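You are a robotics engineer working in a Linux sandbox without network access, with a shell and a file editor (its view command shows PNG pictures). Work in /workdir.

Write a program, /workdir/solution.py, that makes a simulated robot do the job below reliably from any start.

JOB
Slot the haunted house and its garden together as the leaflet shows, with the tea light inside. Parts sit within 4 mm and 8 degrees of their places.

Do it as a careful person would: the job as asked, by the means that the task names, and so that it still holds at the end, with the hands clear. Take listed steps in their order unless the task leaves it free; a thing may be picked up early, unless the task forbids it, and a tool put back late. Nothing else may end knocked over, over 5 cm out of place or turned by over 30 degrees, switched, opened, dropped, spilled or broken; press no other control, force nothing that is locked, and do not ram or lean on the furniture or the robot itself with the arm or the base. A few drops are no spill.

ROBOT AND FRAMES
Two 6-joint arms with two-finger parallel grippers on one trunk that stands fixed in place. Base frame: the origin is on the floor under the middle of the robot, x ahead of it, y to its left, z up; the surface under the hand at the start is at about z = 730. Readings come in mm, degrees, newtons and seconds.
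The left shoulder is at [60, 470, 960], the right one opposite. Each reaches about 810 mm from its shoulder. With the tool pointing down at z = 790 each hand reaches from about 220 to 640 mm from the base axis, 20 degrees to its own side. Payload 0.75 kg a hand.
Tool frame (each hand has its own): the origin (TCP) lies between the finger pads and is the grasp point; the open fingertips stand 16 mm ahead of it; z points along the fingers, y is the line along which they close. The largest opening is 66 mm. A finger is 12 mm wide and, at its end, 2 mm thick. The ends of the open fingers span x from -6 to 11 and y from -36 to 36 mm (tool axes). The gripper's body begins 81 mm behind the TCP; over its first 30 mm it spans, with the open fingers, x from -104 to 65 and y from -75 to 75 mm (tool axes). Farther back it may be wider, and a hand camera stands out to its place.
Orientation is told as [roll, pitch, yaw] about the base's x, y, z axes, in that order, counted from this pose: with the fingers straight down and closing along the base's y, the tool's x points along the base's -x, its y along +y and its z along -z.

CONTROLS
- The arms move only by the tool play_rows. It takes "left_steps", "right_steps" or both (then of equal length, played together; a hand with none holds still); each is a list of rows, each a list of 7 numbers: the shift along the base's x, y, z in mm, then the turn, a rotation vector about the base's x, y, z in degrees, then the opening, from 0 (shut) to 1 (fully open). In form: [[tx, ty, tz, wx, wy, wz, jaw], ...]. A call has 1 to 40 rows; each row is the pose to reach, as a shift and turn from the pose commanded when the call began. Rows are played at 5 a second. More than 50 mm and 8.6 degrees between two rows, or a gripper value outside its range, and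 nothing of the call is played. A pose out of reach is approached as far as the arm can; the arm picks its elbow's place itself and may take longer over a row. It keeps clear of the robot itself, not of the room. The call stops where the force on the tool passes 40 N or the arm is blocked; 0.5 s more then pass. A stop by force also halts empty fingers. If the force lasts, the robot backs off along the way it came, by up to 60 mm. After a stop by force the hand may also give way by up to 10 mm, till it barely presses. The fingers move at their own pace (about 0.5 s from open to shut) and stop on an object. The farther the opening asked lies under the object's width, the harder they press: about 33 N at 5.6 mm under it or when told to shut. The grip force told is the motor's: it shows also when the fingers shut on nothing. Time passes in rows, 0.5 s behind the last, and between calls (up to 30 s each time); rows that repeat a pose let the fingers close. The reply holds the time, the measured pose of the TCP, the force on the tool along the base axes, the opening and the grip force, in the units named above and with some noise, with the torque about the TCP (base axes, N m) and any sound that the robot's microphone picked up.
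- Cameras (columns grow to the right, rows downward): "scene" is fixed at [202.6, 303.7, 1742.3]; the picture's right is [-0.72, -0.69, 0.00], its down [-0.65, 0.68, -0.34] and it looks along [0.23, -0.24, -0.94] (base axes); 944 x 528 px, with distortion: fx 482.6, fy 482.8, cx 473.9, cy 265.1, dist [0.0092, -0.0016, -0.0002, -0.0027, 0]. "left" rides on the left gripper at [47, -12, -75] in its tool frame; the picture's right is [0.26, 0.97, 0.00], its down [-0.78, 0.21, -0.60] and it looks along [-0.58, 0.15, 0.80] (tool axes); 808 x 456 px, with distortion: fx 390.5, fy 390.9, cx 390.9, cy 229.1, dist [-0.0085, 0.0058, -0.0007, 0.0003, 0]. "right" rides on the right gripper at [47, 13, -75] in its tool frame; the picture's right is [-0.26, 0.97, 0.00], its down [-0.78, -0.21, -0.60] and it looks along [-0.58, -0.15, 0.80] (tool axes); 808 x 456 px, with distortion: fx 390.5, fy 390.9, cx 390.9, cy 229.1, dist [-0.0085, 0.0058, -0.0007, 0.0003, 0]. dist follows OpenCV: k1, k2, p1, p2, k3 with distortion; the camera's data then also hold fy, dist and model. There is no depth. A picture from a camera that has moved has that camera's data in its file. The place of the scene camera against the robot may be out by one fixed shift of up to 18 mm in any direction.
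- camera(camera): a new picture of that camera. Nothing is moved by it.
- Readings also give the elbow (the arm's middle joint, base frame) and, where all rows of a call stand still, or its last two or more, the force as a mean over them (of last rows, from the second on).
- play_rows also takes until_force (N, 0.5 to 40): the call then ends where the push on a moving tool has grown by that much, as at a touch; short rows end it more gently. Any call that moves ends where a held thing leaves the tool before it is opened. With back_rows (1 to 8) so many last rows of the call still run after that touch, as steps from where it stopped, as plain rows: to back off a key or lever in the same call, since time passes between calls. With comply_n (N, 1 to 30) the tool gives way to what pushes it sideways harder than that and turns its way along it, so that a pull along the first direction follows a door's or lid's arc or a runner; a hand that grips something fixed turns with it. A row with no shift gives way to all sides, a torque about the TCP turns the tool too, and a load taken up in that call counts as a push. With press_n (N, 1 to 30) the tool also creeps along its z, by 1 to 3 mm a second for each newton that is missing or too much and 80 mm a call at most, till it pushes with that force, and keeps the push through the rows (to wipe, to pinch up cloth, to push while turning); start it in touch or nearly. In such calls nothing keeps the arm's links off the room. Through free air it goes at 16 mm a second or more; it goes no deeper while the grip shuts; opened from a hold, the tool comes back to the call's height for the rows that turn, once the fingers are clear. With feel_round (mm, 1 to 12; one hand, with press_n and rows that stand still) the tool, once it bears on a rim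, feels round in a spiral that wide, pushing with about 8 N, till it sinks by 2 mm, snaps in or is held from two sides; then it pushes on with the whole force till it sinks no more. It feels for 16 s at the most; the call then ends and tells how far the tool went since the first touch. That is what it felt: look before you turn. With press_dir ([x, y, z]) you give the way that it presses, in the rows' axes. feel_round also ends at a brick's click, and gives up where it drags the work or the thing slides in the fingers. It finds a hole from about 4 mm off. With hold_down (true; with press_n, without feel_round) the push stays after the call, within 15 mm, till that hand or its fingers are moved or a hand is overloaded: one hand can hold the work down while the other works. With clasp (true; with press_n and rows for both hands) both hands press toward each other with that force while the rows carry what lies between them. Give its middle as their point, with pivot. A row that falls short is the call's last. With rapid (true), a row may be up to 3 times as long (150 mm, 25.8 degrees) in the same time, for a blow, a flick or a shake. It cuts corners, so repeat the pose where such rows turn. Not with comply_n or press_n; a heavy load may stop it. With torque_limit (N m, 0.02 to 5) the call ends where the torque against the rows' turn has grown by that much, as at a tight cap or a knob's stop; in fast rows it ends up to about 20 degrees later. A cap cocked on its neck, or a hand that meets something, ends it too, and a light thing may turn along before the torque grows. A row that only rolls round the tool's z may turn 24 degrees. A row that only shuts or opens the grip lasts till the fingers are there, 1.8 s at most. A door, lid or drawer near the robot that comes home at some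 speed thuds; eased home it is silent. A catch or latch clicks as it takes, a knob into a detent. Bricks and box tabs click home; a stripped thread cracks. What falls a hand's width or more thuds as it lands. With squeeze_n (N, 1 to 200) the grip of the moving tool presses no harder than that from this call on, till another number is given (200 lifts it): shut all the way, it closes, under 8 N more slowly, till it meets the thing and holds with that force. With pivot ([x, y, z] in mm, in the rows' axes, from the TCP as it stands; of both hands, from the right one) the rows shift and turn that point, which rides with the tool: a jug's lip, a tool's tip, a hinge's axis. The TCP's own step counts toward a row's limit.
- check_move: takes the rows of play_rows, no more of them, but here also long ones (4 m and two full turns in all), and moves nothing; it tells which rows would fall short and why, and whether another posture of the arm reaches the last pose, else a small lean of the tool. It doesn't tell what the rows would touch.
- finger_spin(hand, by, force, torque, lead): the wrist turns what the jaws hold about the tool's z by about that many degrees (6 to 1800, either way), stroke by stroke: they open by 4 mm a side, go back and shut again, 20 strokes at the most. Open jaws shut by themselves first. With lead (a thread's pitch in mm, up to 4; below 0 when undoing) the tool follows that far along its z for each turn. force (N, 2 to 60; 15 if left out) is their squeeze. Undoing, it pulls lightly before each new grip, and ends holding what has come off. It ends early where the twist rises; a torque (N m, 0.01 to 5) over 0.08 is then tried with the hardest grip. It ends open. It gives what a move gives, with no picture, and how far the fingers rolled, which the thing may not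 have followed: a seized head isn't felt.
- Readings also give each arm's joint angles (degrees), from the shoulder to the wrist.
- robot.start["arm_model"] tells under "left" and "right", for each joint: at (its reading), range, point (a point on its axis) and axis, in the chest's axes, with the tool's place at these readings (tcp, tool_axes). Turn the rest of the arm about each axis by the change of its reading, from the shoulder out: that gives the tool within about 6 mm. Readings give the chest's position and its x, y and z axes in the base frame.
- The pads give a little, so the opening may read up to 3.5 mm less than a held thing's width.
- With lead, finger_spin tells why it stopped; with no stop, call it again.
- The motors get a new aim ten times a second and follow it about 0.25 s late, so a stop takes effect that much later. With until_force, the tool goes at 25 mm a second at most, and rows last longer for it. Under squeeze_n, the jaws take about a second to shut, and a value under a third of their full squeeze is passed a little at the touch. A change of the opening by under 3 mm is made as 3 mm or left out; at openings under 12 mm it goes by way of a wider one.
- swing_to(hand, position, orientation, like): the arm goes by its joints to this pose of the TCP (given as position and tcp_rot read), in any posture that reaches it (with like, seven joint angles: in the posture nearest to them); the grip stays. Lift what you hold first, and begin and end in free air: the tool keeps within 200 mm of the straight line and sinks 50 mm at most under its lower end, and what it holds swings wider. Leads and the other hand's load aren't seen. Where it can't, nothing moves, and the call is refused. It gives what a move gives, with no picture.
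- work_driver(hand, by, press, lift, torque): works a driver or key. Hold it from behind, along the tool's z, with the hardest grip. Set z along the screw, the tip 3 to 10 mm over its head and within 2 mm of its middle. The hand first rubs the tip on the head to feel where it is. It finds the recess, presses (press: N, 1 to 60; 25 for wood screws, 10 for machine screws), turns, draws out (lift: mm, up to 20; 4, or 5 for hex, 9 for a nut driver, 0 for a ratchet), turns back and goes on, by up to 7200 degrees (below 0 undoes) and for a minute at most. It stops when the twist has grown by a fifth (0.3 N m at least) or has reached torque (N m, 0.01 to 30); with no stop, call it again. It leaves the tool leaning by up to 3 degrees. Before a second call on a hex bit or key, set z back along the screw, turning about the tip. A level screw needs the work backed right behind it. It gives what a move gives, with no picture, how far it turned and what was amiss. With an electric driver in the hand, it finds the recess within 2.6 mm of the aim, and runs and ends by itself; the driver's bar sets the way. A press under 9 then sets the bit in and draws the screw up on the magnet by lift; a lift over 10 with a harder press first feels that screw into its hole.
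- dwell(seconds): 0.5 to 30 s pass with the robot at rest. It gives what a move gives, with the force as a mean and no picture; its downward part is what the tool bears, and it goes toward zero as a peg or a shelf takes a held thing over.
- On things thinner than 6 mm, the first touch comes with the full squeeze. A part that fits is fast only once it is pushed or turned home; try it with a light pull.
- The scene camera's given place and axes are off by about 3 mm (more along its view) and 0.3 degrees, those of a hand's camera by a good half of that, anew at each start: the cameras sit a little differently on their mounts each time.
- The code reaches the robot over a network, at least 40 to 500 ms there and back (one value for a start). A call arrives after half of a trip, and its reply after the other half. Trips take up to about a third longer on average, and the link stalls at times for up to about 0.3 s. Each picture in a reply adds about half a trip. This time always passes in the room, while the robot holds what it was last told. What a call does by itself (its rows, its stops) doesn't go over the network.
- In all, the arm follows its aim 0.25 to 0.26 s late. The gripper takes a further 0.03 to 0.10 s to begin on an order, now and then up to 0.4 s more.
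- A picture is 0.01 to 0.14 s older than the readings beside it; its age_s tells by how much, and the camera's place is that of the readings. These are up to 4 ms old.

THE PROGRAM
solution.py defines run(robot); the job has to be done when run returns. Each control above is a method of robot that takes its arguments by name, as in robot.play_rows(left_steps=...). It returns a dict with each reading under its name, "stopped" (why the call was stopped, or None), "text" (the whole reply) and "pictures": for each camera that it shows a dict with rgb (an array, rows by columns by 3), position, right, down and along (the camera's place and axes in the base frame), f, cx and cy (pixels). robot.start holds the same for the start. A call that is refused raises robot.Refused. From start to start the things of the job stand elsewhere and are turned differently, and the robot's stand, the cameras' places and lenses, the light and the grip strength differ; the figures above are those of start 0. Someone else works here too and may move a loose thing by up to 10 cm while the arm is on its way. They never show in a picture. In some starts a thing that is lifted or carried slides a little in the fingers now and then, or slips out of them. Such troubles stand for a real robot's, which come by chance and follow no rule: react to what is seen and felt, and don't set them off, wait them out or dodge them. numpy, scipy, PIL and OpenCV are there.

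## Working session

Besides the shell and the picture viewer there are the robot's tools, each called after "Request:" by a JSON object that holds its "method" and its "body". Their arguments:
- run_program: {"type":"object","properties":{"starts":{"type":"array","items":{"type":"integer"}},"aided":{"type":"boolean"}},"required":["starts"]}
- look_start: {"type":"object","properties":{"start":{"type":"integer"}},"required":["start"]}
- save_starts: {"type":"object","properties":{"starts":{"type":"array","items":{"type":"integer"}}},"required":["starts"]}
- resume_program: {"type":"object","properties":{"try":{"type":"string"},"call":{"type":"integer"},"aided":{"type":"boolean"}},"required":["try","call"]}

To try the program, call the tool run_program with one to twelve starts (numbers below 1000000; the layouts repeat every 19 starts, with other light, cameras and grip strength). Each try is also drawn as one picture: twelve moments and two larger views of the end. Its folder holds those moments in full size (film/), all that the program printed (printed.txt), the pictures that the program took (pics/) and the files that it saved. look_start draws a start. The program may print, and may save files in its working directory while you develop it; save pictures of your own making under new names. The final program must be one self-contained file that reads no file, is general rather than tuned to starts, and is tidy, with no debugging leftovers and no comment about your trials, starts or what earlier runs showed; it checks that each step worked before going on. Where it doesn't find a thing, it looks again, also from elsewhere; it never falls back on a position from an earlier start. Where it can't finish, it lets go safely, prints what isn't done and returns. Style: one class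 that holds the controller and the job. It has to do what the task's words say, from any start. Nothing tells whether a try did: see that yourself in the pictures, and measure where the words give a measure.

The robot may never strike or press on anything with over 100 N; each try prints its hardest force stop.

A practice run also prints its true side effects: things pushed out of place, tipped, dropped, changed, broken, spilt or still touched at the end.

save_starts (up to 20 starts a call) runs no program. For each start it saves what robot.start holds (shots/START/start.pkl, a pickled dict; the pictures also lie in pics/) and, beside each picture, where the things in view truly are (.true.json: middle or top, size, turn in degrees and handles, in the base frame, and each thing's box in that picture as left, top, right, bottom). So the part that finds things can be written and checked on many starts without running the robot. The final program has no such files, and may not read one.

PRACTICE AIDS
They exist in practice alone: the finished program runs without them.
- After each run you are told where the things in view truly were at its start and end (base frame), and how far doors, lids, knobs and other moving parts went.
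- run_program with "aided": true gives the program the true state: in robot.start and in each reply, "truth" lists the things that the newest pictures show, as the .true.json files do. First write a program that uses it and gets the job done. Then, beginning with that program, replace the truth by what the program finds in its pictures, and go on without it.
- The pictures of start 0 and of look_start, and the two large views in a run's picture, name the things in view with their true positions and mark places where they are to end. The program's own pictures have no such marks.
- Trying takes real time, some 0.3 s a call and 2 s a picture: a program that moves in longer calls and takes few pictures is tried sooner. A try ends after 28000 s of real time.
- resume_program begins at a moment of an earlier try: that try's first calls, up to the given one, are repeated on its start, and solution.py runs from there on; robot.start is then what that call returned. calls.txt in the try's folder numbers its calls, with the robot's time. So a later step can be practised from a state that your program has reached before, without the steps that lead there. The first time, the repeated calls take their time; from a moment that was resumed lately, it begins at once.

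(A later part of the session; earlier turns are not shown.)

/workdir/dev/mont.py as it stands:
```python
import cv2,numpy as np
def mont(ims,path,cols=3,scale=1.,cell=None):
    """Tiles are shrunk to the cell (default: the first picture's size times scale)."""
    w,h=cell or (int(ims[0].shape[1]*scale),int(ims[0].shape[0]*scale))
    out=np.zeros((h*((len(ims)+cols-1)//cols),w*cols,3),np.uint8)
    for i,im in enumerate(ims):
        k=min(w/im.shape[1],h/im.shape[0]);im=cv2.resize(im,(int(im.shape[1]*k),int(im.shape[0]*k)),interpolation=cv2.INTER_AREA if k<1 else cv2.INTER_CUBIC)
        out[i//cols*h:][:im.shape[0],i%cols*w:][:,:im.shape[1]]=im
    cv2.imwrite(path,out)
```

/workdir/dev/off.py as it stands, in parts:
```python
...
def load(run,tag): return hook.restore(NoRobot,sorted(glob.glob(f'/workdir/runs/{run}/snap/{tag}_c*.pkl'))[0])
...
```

View /workdir/pics/g.png

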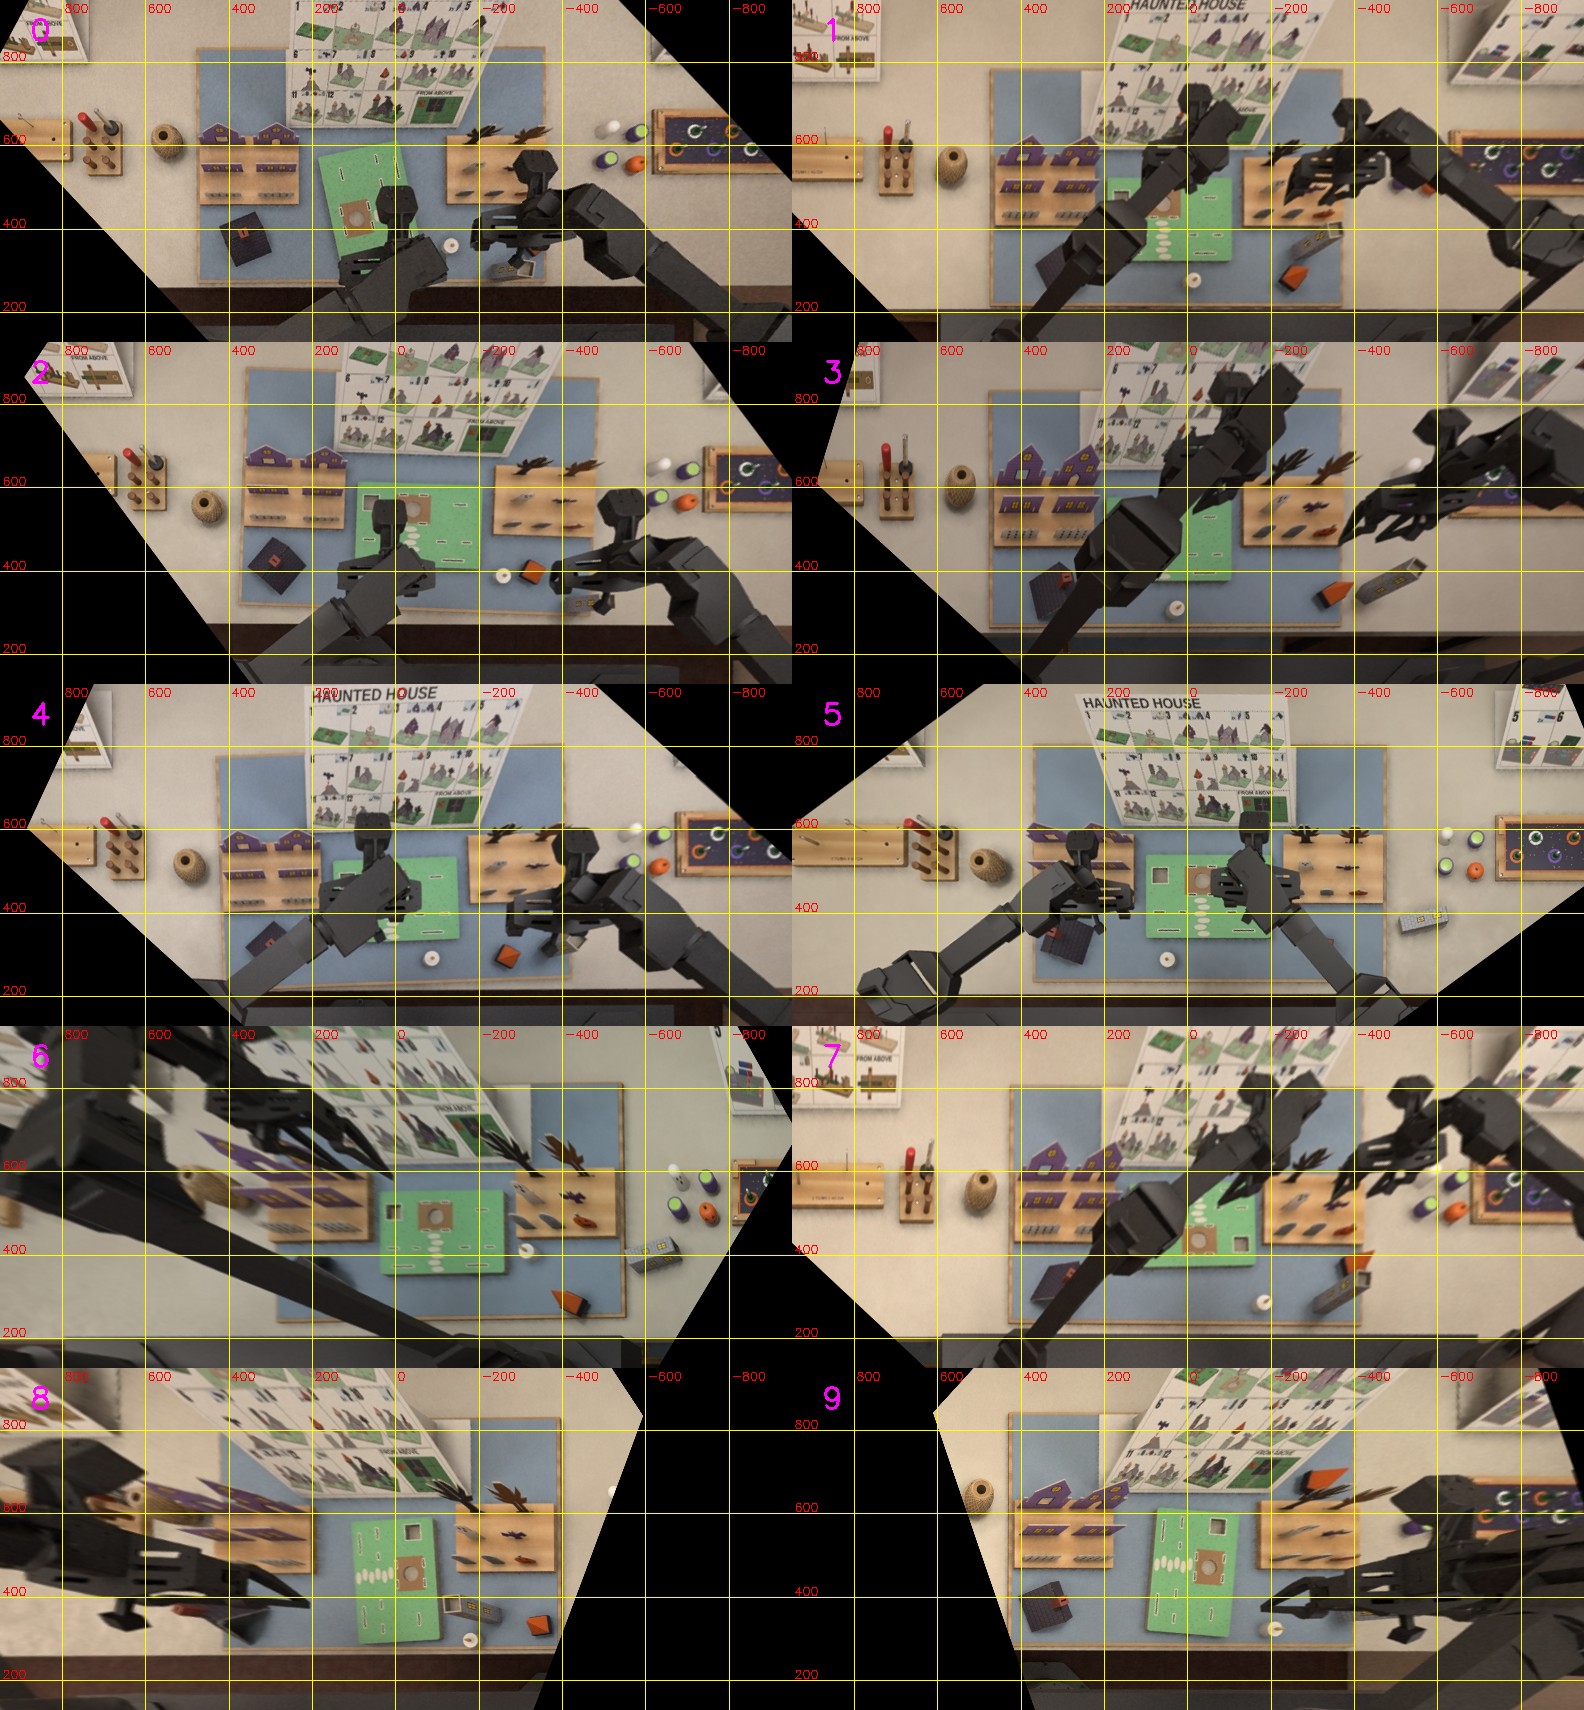

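```bash
cd /workdir && cat > /tmp/cl.py <<'EOF'
import sys,json,glob,cv2,numpy as np;sys.path.insert(0,'/workdir/dev')
from mont import mont
import job as J
def pics(run,centre,lo,hi,boxes,n):
    out=[]
    for f in sorted(glob.glob(f'/workdir/runs/{run}/pics/*_[lr]*.json')):
        if 'true' in f: continue
        p=json.load(open(f));R=np.array([p['right'],p['down'],p['along']]);c=R@(np.array(centre)-p['position'])
        if c[2]>80 and abs(c[0]/c[2])<.7 and abs(c[1]/c[2]+.15)<.35:
            d=np.array(centre)-p['position'];out.append((abs(d[2])/np.linalg.norm(d)+np.linalg.norm(d)/2000,f,p,R))
    ims=[]
    for _,f,p,R in sorted(out,key=lambda t:t[0])[:n]:
        im=cv2.imread(f.replace('.json','.png'))
        for (x0,x1,y0,y1,z) in boxes:
            P=np.array([(x,y,zz) for zz in(730,z) for x,y in((x0,y0),(x1,y0),(x1,y1),(x0,y1))]);C=(P-p['position'])@R.T
            if (C[:,2]<20).any(): continue
            uv=(C[:,:2]/C[:,2:]*p['f']+(p['cx'],p['cy'])).astype(int)
            for a,b in[(i,(i+1)%4) for i in range(4)]+[(4+i,4+(i+1)%4) for i in range(4)]+[(i,i+4) for i in range(4)]: cv2.line(im,tuple(map(int,uv[a])),tuple(map(int,uv[b])),(0,255,0),1)
        ims.append(im)
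    return ims
# layout 13: racks at (550,193) and (550,-392)
L=[(470,680,343,450,810),(470,680,493,600,880)];Rr=[(500,680,-780,-627,790)]
ims=[]
for run in('034_start127','033_start108'):
    ims+=pics(run,(580,480,780),0,0,L,2)+pics(run,(590,-700,750),0,0,Rr,1)
mont(ims,'/workdir/pics/g.png',2)
EOF
python3 /tmp/cl.py && echo ok
```

```text
ok
```

```bash
cd /workdir; echo '{"keep":false,"maxfail":6}' > dev/conf.json; cat dev/conf.json; wc -l src/*.py; cat /tmp/cl.py; ls pics | head
```

```text
{"keep":false,"maxfail":6}
   128 src/a_geom.py
   102 src/b_arm.py
   308 src/c_shapes.py
   319 src/d_vision.py
   275 src/e_space.py
   549 src/f_job.py
   215 src/g_job.py
   598 src/h_job.py
  2494 total
import sys,json,glob,cv2,numpy as np;sys.path.insert(0,'/workdir/dev')
from mont import mont
import job as J
def pics(run,centre,lo,hi,boxes,n):
    out=[]
    for f in sorted(glob.glob(f'/workdir/runs/{run}/pics/*_[lr]*.json')):
        if 'true' in f: continue
        p=json.load(open(f));R=np.array([p['right'],p['down'],p['along']]);c=R@(np.array(centre)-p['position'])
        if c[2]>80 and abs(c[0]/c[2])<.7 and abs(c[1]/c[2]+.15)<.35:
            d=np.array(centre)-p['position'];out.append((abs(d[2])/np.linalg.norm(d)+np.linalg.norm(d)/2000,f,p,R))
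    ims=[]
    for _,f,p,R in sorted(out,key=lambda t:t[0])[:n]:
        im=cv2.imread(f.replace('.json','.png'))
        for (x0,x1,y0,y1,z) in boxes:
            P=np.array([(x,y,zz) for zz in(730,z) for x,y in((x0,y0),(x1,y0),(x1,y1),(x0,y1))]);C=(P-p['position'])@R.T
            if (C[:,2]<20).any(): continue
            uv=(C[:,:2]/C[:,2:]*p['f']+(p['cx'],p['cy'])).astype(int)
            for a,b in[(i,(i+1)%4) for i in range(4)]+[(4+i,4+(i+1)%4) for i in range(4)]+[(i,i+4) for i in range(4)]: cv2.line(im,tuple(map(int,uv[a])),tuple(map(int,uv[b])),(0,255,0),1)
        ims.append(im)
    return ims
# layout 13: racks at (550,193) and (550,-392)
L=[(470,680,343,450,810),(470,680,493,600,880)];Rr=[(500,680,-780,-627,790)]
ims=[]
for run in('034_start127','033_start108'):
    ims+=pics(run,(580,480,780),0,0,L,2)+pics(run,(590,-700,750),0,0,Rr,1)
mont(ims,'/workdir/pics/g.png',2)
g.png
g2.png
leafL.png
leafR.png
m.png
scenes0.png
scenes1.png
```

View /workdir/pics/g.png

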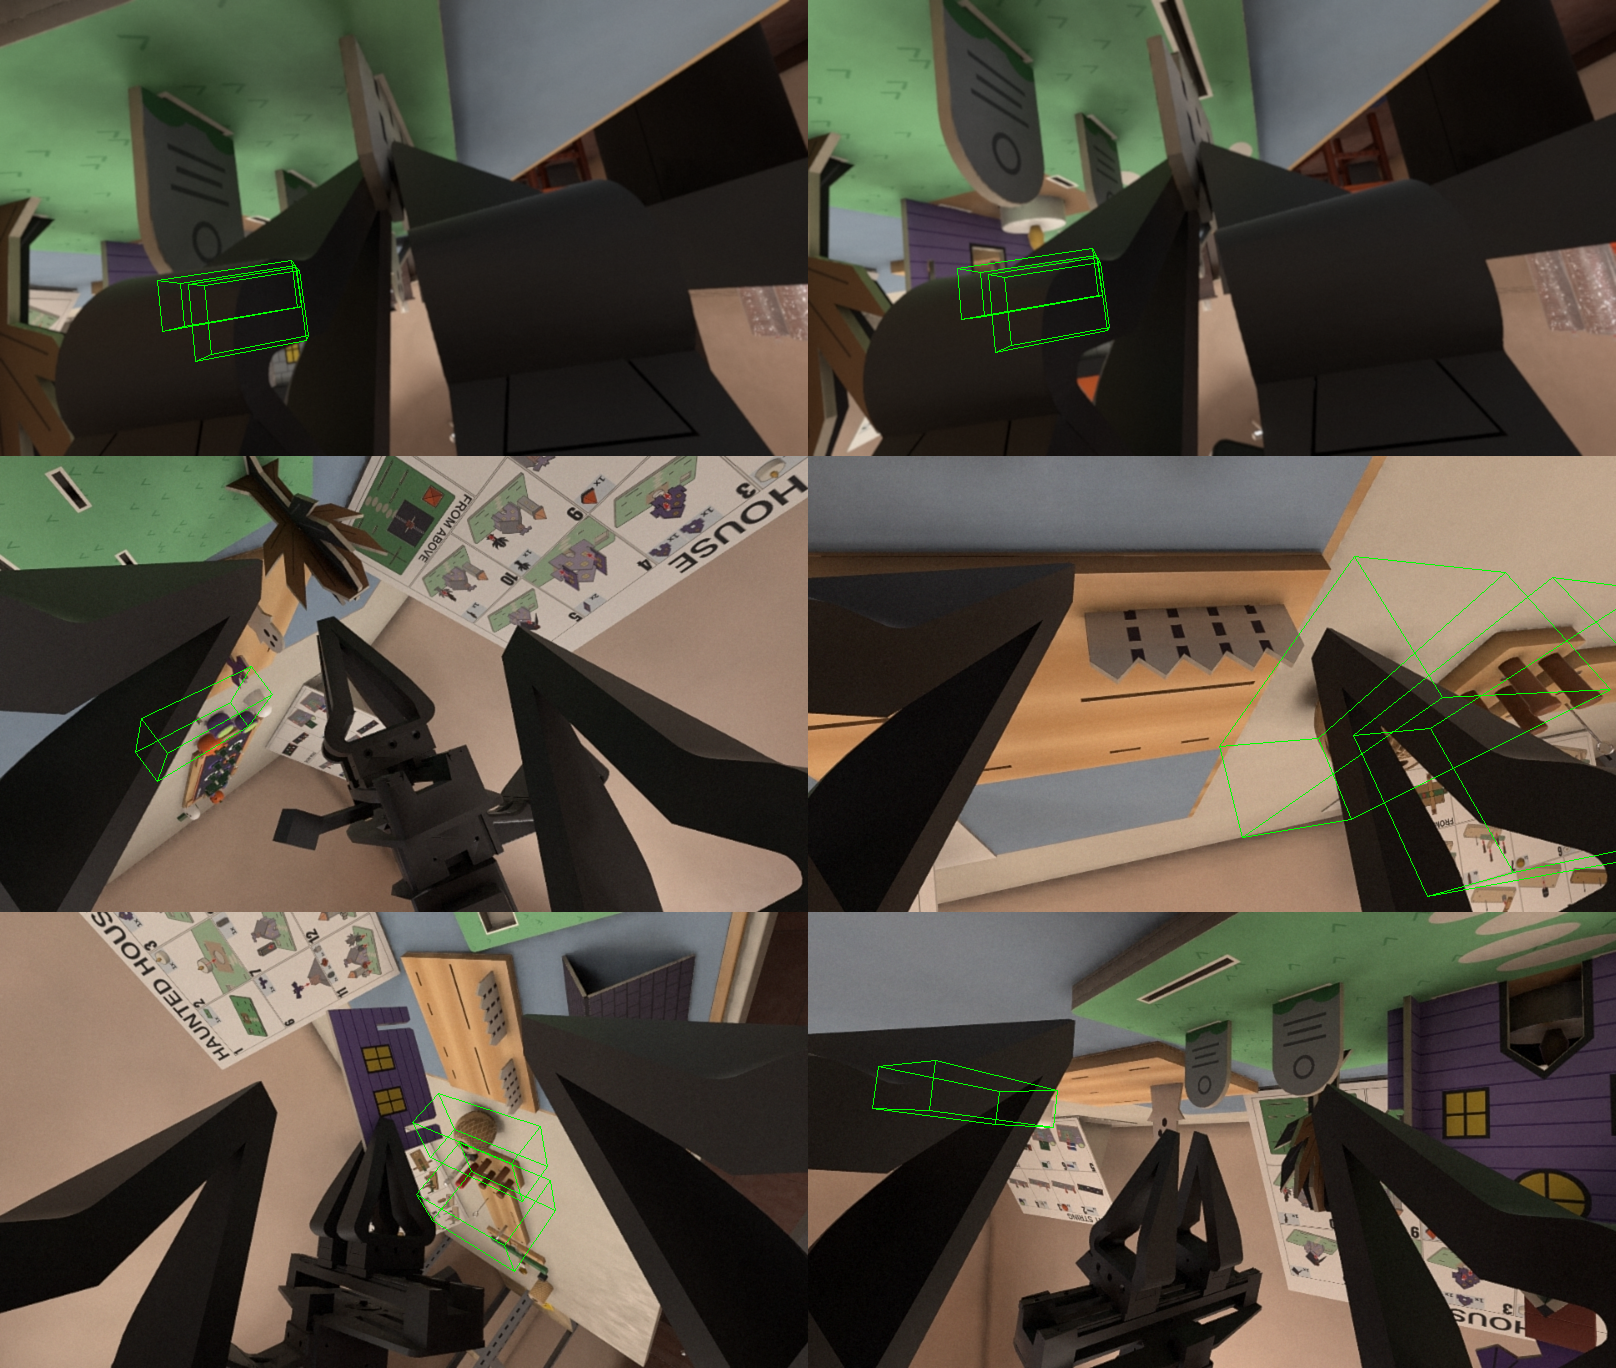

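```bash
cd /workdir; cat src/e_space.py
```

```text
# ---------------------------------------------------------- parts and grasps

ROOMY, LIFT, HOVER = 60.0, 30.0, 13.0
BOARDS = ("base", "rack", "leaflet")


def distance_to(model, points):
    """About how far points of a model's frame lie outside it."""
    points = points.astype(np.float32)
    gaps = [functools.reduce(np.maximum, (points @ plane[:3] + plane[3]
                                          for plane in planes.astype(np.float32)))
            for planes in model.blocks]
    if model.sheet is not None:
        beside = -on_sheet(model.sheet, points[..., 0], points[..., 2])
        gaps.append(np.hypot(np.maximum(np.abs(points[..., 1]) - CARD / 2, 0), np.maximum(beside, 0)))
    return functools.reduce(np.minimum, gaps)


def gaps_between(model, poses, obstacles, enough=ROOMY):
    """For each pose of a model, its distance from the nearest obstacle, up to enough."""
    gaps = np.full(len(poses), float(enough))
    for obstacle in obstacles:
        relative = inverse(world(obstacle)) @ poses
        distance = distance_to(obstacle.shape, carry(relative, model.middle[None])[:, 0])
        near = np.flatnonzero((distance < model.radius + gaps) & (gaps > 0))
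        for chunk in np.array_split(near, 1 + len(near) // 200) if len(near) else ():
            distance = distance_to(obstacle.shape, carry(relative[chunk], model.centres))
            bound = np.minimum(gaps[chunk], (distance + model.reaches).min(1))
            rows, bunches = np.nonzero(distance - model.reaches < bound[:, None])
            found = distance_to(obstacle.shape, carry(relative[chunk[rows]], model.bunches[bunches]))
            np.minimum.at(gaps, chunk[rows], (found - model.paddings[bunches]).min(-1))
    return gaps


def floor_at(z):
    below = Record(blocks=[np.array([[0, 0, 1, 0]])], sheet=None)
    return frame("floor", None, shift(z * Z), shape=below)


STAND = frame("stand", shape=Record(blocks=[np.array([[1, 0, 0, -180], [0, 0, 1, -840]])], sheet=None))


def crowding(hands, rise, opening, obstacles):
    """A cost for how near a gripper comes to things as it rises from each pose."""
    gaps = np.full(len(hands), 11.5)
    for height in np.linspace(0, rise, 2 + int(rise / 25)):
        free = gaps > 0
        gaps[free] = np.minimum(gaps[free], gaps_between(
            gripper(opening), shift(height * Z) @ hands[free], obstacles, 11.5))
    return np.where(gaps > 0, 12 / (np.abs(gaps) + 0.5) - 1, np.inf)


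def passing_gaps(giver_opening, taker_opening, takes):
    """For poses of one gripper in the other's frame: their least gap as either backs off."""
    giver, gaps = [frame("gripper", shape=gripper(giver_opening))], np.full(len(takes), 14.0)
    for giving, taking in ((0, 0), (40, 0), (0, 40), (20, 0), (0, 20)):
        free = gaps > 4
        poses = shift(giving * Z) @ takes[free] @ shift(-taking * Z)
        gaps[free] = np.minimum(gaps[free], gaps_between(gripper(taker_opening), poses, giver, 14))
    return gaps


def awkwardness(side, hands, rise):
    """A cost for an arm's postures as it rises from each pose."""
    low, high = (strain(joints_for(side, shift(height * Z) @ hands)) for height in (0, rise))
    return low + 0.3 * high + (angle_between(hands[:, :3, 2], -Z) / 50) ** 2


def varied(poses, costs, count):
    """The indices of the cheapest poses, leaving out those much like a cheaper one."""
    order = np.argsort(costs)[:np.isfinite(costs).sum()]
    cells = np.c_[poses[order, :3, 3] / 10, poses[order, :3, 2] * 5, poses[order, :3, 0]].round()
    return order[np.sort(np.unique(cells, axis=0, return_index=True)[1])][:count]


def grasps_at(points, yaws, bite, leans=np.arange(0, 360, 5)):
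    """Tool poses round closing axes that pass through points; the tips reach bite beyond."""
    approach = turn(Y, leans) @ TOOL_DOWN @ shift((-2.5, 0, bite - FINGERTIP))
    axes = shift(np.array(points, float))[:, None] @ turn(Z, np.array(yaws, float))
    return (axes[:, :, None] @ approach).reshape(-1, 4, 4)


def style(width, grasps, costs=0, slack=16, squeeze=200, pinch=False, weak=False):
    """A way to hold a thing that is so wide between the fingers: its grasps, and their costs.
    A weak one will do to carry the thing, but not to work it into its place."""
    return Record(width=width, grasps=grasps, costs=costs + np.zeros(len(grasps)), pinch=pinch,
                  opening=min(FULL_OPENING, round(width + slack)), snug=round(width + 5),
                  squeeze=squeeze, weak=weak or pinch)


def by_faces(model):
    """The grasps by a card's faces that keep enough of it between the pads, even if it sags."""
    pitch = max(4.0, model.radius / 12)
    points = grid(np.arange(-13, 14) * pitch, [0], np.arange(-4, 115, pitch))
    grasps = grasps_at(points[on_sheet(model.sheet, points[:, 0], points[:, 2]) > 1], [0], 5)

    def covered(across, along, sag=0):
        spots = carry(grasps, grid(across, [0], along))
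        return (on_sheet(model.sheet, spots[..., 0], spots[..., 2] + sag) > 0).mean(1)

    pads, sagged = (covered((-2.5, 2.5, 7.5), range(-3, 16, 3), sag) for sag in (0, 12))
    good = ((pads > 0.48) & (covered((-2.5, 2.5, 7.5), (10, 14)) > 0.8)
            & (covered([2.5], (-10, -30)) == 0))
    centres = carry(grasps, [(2.5, 0, 8)])[:, 0]
    costs = (5 * (1 - pads) ** 2 + 2 * (1 - sagged) ** 2 + length(centres - model.middle) / 80
             + (centres[:, 0] / 22) ** 2)
    return style(CARD, grasps[good], costs[good])


def by_edges(model):
    """The gentle pinches by two edges that lift a card where it lies flat: a style for each width."""
    leans, across, along = np.arange(-45, 46, 15), np.arange(-6, 7, 2), np.arange(-90, 90, 0.5)
    raised = np.tile(6 * np.abs(np.sin(np.radians(leans))), 2)[:, None] * Z
    hands, found = shift(raised) @ grasps_at([-CARD / 2 * Z], (0, 180), 0, leans), {}
    for angle, offset in grid(np.arange(0, 180, 15), np.arange(-51, 52, 3)):
        strip = shift(model.middle) @ turn(X, 90) @ turn(Z, angle) @ shift(offset * X)
        points = carry(strip, grid(across, along, [0]))
        inside = (on_sheet(model.sheet, points[:, 0], points[:, 2]) > 0).reshape(len(across), -1)
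        ends = np.flatnonzero(np.diff(inside.any(0)))
        for first, last in itertools.product(ends[::2], ends[1::2]):
            width, bearing = 3 * round((last - first) / 6), inside[:, (first + 2, last - 1)]
            opposed = across[bearing.all(1)]
            if 9 <= width < FULL_OPENING and len(opposed) and abs(opposed.mean()) < 4.5:
                cost = (6 - 3 * bearing.mean() + abs(opposed.mean()) / 4 + abs(offset) / 15
                        + max(0, width - 52) / 4)
                middle = strip @ shift((along[first] + along[last] + 0.5) / 2 * Y)
                found.setdefault(width, []).append((middle @ hands, np.full(len(hands), cost)))
    return [style(width, *map(np.concatenate, zip(*pinches)), squeeze=6, pinch=True)
            for width, pinches in found.items()]


def straddling(hand, style):
    """The poses by which open fingers come down on the ground at both sides of a flat card. Where
    it barely fits between them, one comes down first and pushes it clear of the other."""
    aside = max(0, 5.5 - (style.opening - style.width) / 2)
    stages = [(aside, 7, 1), (aside, -1.5, 1), (-aside, -1.5, 1), (-aside, -3, 0), (-aside, -3, 0)]
    sideways, heights, tilts = staged(stages, (0, 7, 14, 20, 22)).T
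    leaning = about((0, style.opening / 2, FINGERTIP), turn(X, 1.3 * aside * tilts))
    return shift(heights[:, None] * Z) @ hand @ shift(sideways[:, None] * Y) @ leaning


def toe_of(model):
    """The outer corner of a card's tabs; None if it has none."""
    foot = np.abs(model.cloud[model.cloud[:, 2] < 1 - TAB, 0]).max(initial=0)
    return (foot, CARD / 2, -TAB) if foot else None


def nesting(toe, corner, sweep=1.0):
    """The poses over its hole's rim by which a block, tilted on to one toe, comes down inside the
    hole, slides into that corner of it, and rights itself."""
    inset, overrun = sweep * np.outer((-4, 2.7), corner)
    stages = [(0, 0, HOVER, 0), (*inset, 3, 7), (*inset, -2.5, 7), (*overrun, -2.7, 7),
              (*overrun / 2, -5, 3), (0, 0, -6, 0)]
    steps = staged(stages, (0, 6, 11, 19, 26, 30))
    tilts = turn(X, -steps[:, 3] * corner[1]) @ turn(Y, steps[:, 3] * corner[0])
    return shift(steps[:, :3]) @ about(np.multiply(toe, (*corner, 1)), tilts)


def resting(model, tilt, key):
    """How a thing rests on a level top after a tilt, and the colour that gives it away there."""
    pose = moved((0, 0, 0, *tilt))
    pivot = carry(pose, key.point if key else model.middle)
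    return shift(-np.r_[pivot[:2], carry(pose, model.cloud)[:, 2].min()]) @ pose, key


def kind(model, turns, styles=(), toe=None, key=None, falls=()):
    """What things of one kind share: they look alike after each of so many turns about their z,
    are held in those styles, the usual one first, have a foot with that toe to go into a hole,
    and may lie tilted in those ways after a fall."""
    return Record(shape=model, turns=turn(Z, np.arange(turns) * 360 / turns), styles=styles,
                  toe=toe, key=key, rests=[resting(model, 0 * Z, key)],
                  falls=[resting(model, tilt, key) for tilt in falls])


def part_kind(model, turns, styles, *traits, **more):
    """A kind, without the grasps in which the open gripper would touch the part itself."""
    for way in styles:
        gaps = gaps_between(gripper(way.opening), way.grasps, [frame("part", shape=model)], 8)
        free = gaps > (min(2, (way.opening - way.width) / 2 - 1.5) if way.pinch else 5)
        way.grasps, way.costs = way.grasps[free], way.costs[free]
    return kind(model, turns, [way for way in styles if len(way.grasps)], *traits, **more)


def card_kind(model):
    key = key_colour(model.colour, model.middle[2], model.radius / 2, 0.2)
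    found = part_kind(model, 2, [by_faces(model), *by_edges(model)], toe_of(model), key, [90 * X])
    found.rests = []
    return found


def kinds():
    def stacked(width, heights, bite, yaws=(0,), cost=0, rising_cost=0, **more):
        grasps = grasps_at([(0, 0, z) for z in heights], yaws, bite)
        costs = cost + rising_cost * (np.array(heights) - heights[0])
        return [style(width, grasps, np.repeat(costs, len(grasps) // len(heights)), **more)]

    leans = np.arange(-40, 41, 5)
    rims = np.vstack([grasps_at([(-142.25, 50, -1.5)], (90, 270), 3.5, leans),
                      grasps_at([(-116, 84.25, -1.5)], (0, 180), 3.5, leans)])
    found = {
        **{name: card_kind(model) for name, model in cards().items()},
        "tea light": part_kind(tea_light(), 24, stacked(36, (12, 14), 5, rising_cost=0.35),
                               (12.7, 12.7, 0), falls=[90 * Y]),
        "roof": part_kind(roof(), 2, stacked(20, range(66, 83, 4), 8, (0, 90), rising_cost=0.15),
                          key=key_colour(BRICK, 78, 8, 0.5), falls=[90 * X, 118 * Y]),
        "tower": part_kind(tower(), 4, stacked(36, range(20, 105, 12), 9), (18, 18, 0)),
        "cap": part_kind(cap(), 4, stacked(43.2, (6, 8), 6, squeeze=15)
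                         + stacked(27, [32], 2, cost=5, squeeze=8, weak=True), (13, 13, -9),
                         key_colour(ORANGE, 25, 12, 0.4), [52 * Y, 113 * Y]),
        "base": kind(garden(), 1, [style(15.5, rims, slack=30)], key=key_colour(GREEN, 0, 70, 0.25)),
        "rack": kind(slab(82.5, 120.5, WOOD, GRAIN), 2, key=key_colour(WOOD, 0, 60, 0.4)),
        "leaflet": kind(leaflet(), 1)}
    found["tower"].rests.append(resting(tower(), 90 * Y, key_colour(YELLOW, 66, 36, 0.015)))
    return found


def is_card(thing):
    return thing.shape.sheet is not None


def lies_flat(thing):
    return is_card(thing) and abs(world(thing)[2, 1]) > 0.5


def give_of(part, pose, seated):
    """How a grasp may be off a part's true pose: a card leans in its slot, a loose solid
    swivels in the closing fingers."""
    if is_card(part) and abs(pose[2, 1]) < 0.5:
        return about(-TAB / 2 * Z, turn(X, np.array([0, -2.5, 2.5])))
    return turn(Z, np.array([0.0] if seated or len(part.kind.turns) != 4 else [0, -14, 14]))


def reach_costs(part):
    """Roughly, how awkward it is for each arm to take a part from above."""
    hands = world(part) @ part.kind.turns[:, None] @ part.kind.styles[0].grasps[::5]
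    hands = hands[hands[..., 2, 2] < -0.55]
    return [awkwardness(side, hands, LIFT).min(initial=99) for side in MIRROR]


def at(x, y, z, yaw=0):
    return shift((x, y, z)) @ turn(Z, yaw)


def step(name, on, place, depth, guide=None, slides=False, hug=0 * Z, numbers=itertools.count()):
    """A part, what it is set on, its place there, and how far it goes into that place. It may be
    guided there by a part that it crosses, be free to slide along the roof's ridge, or hug an
    edge that leads it into its slit."""
    return Record(name=name, on=on, place=place, depth=depth, guide=guide, slides=slides, hug=hug,
                  number=next(numbers))


LEAFLET = [
    step("tea light", "base", at(-15, 38, -4), 4),
    step("window wall", "base", at(-15, 72, 0), TAB),
    step("door wall", "base", at(-15, 4, 0), TAB),
    step("side wall", "base", at(-57, 38, 0, 90), 62, hug=2 * X),
    step("side wall", "base", at(27, 38, 0, 90), 62, hug=-2 * X),
    step("roof", "base", at(-15, 38, 55.5), 12, slides=True),
    step("bat", "roof", at(0, 0, 84.4), TAB, slides=True),
    step("tower", "base", at(-116, 50, -10), 10),
    step("cap", "tower", at(0, 0, 114), 9),
    step("black tree", "base", at(98, 52, 0), TAB),
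    step("brown tree", "base", at(98, 52, 0, 90), 102, guide="black tree"),
    step("gravestone", "base", at(56, -38, 0), TAB),
    step("gravestone", "base", at(116, -38, 0), TAB),
    step("pumpkin", "base", at(-62, -38, 0), TAB),
    step("ghost", "base", at(-118, -38, 0), TAB),
    step("fence", "base", at(-95, -82, 0), TAB),
    step("fence", "base", at(84, -82, 0), TAB),
]
TASK_OF = {task.name: task for task in LEAFLET}
# The steps in which to seek a set part that is free to slide or to lean.
DRIFTS = {"roof": (0, 5, 0, 0, 0, 0), "black tree": (0, 0, 0, 2, 0, 0)}
```

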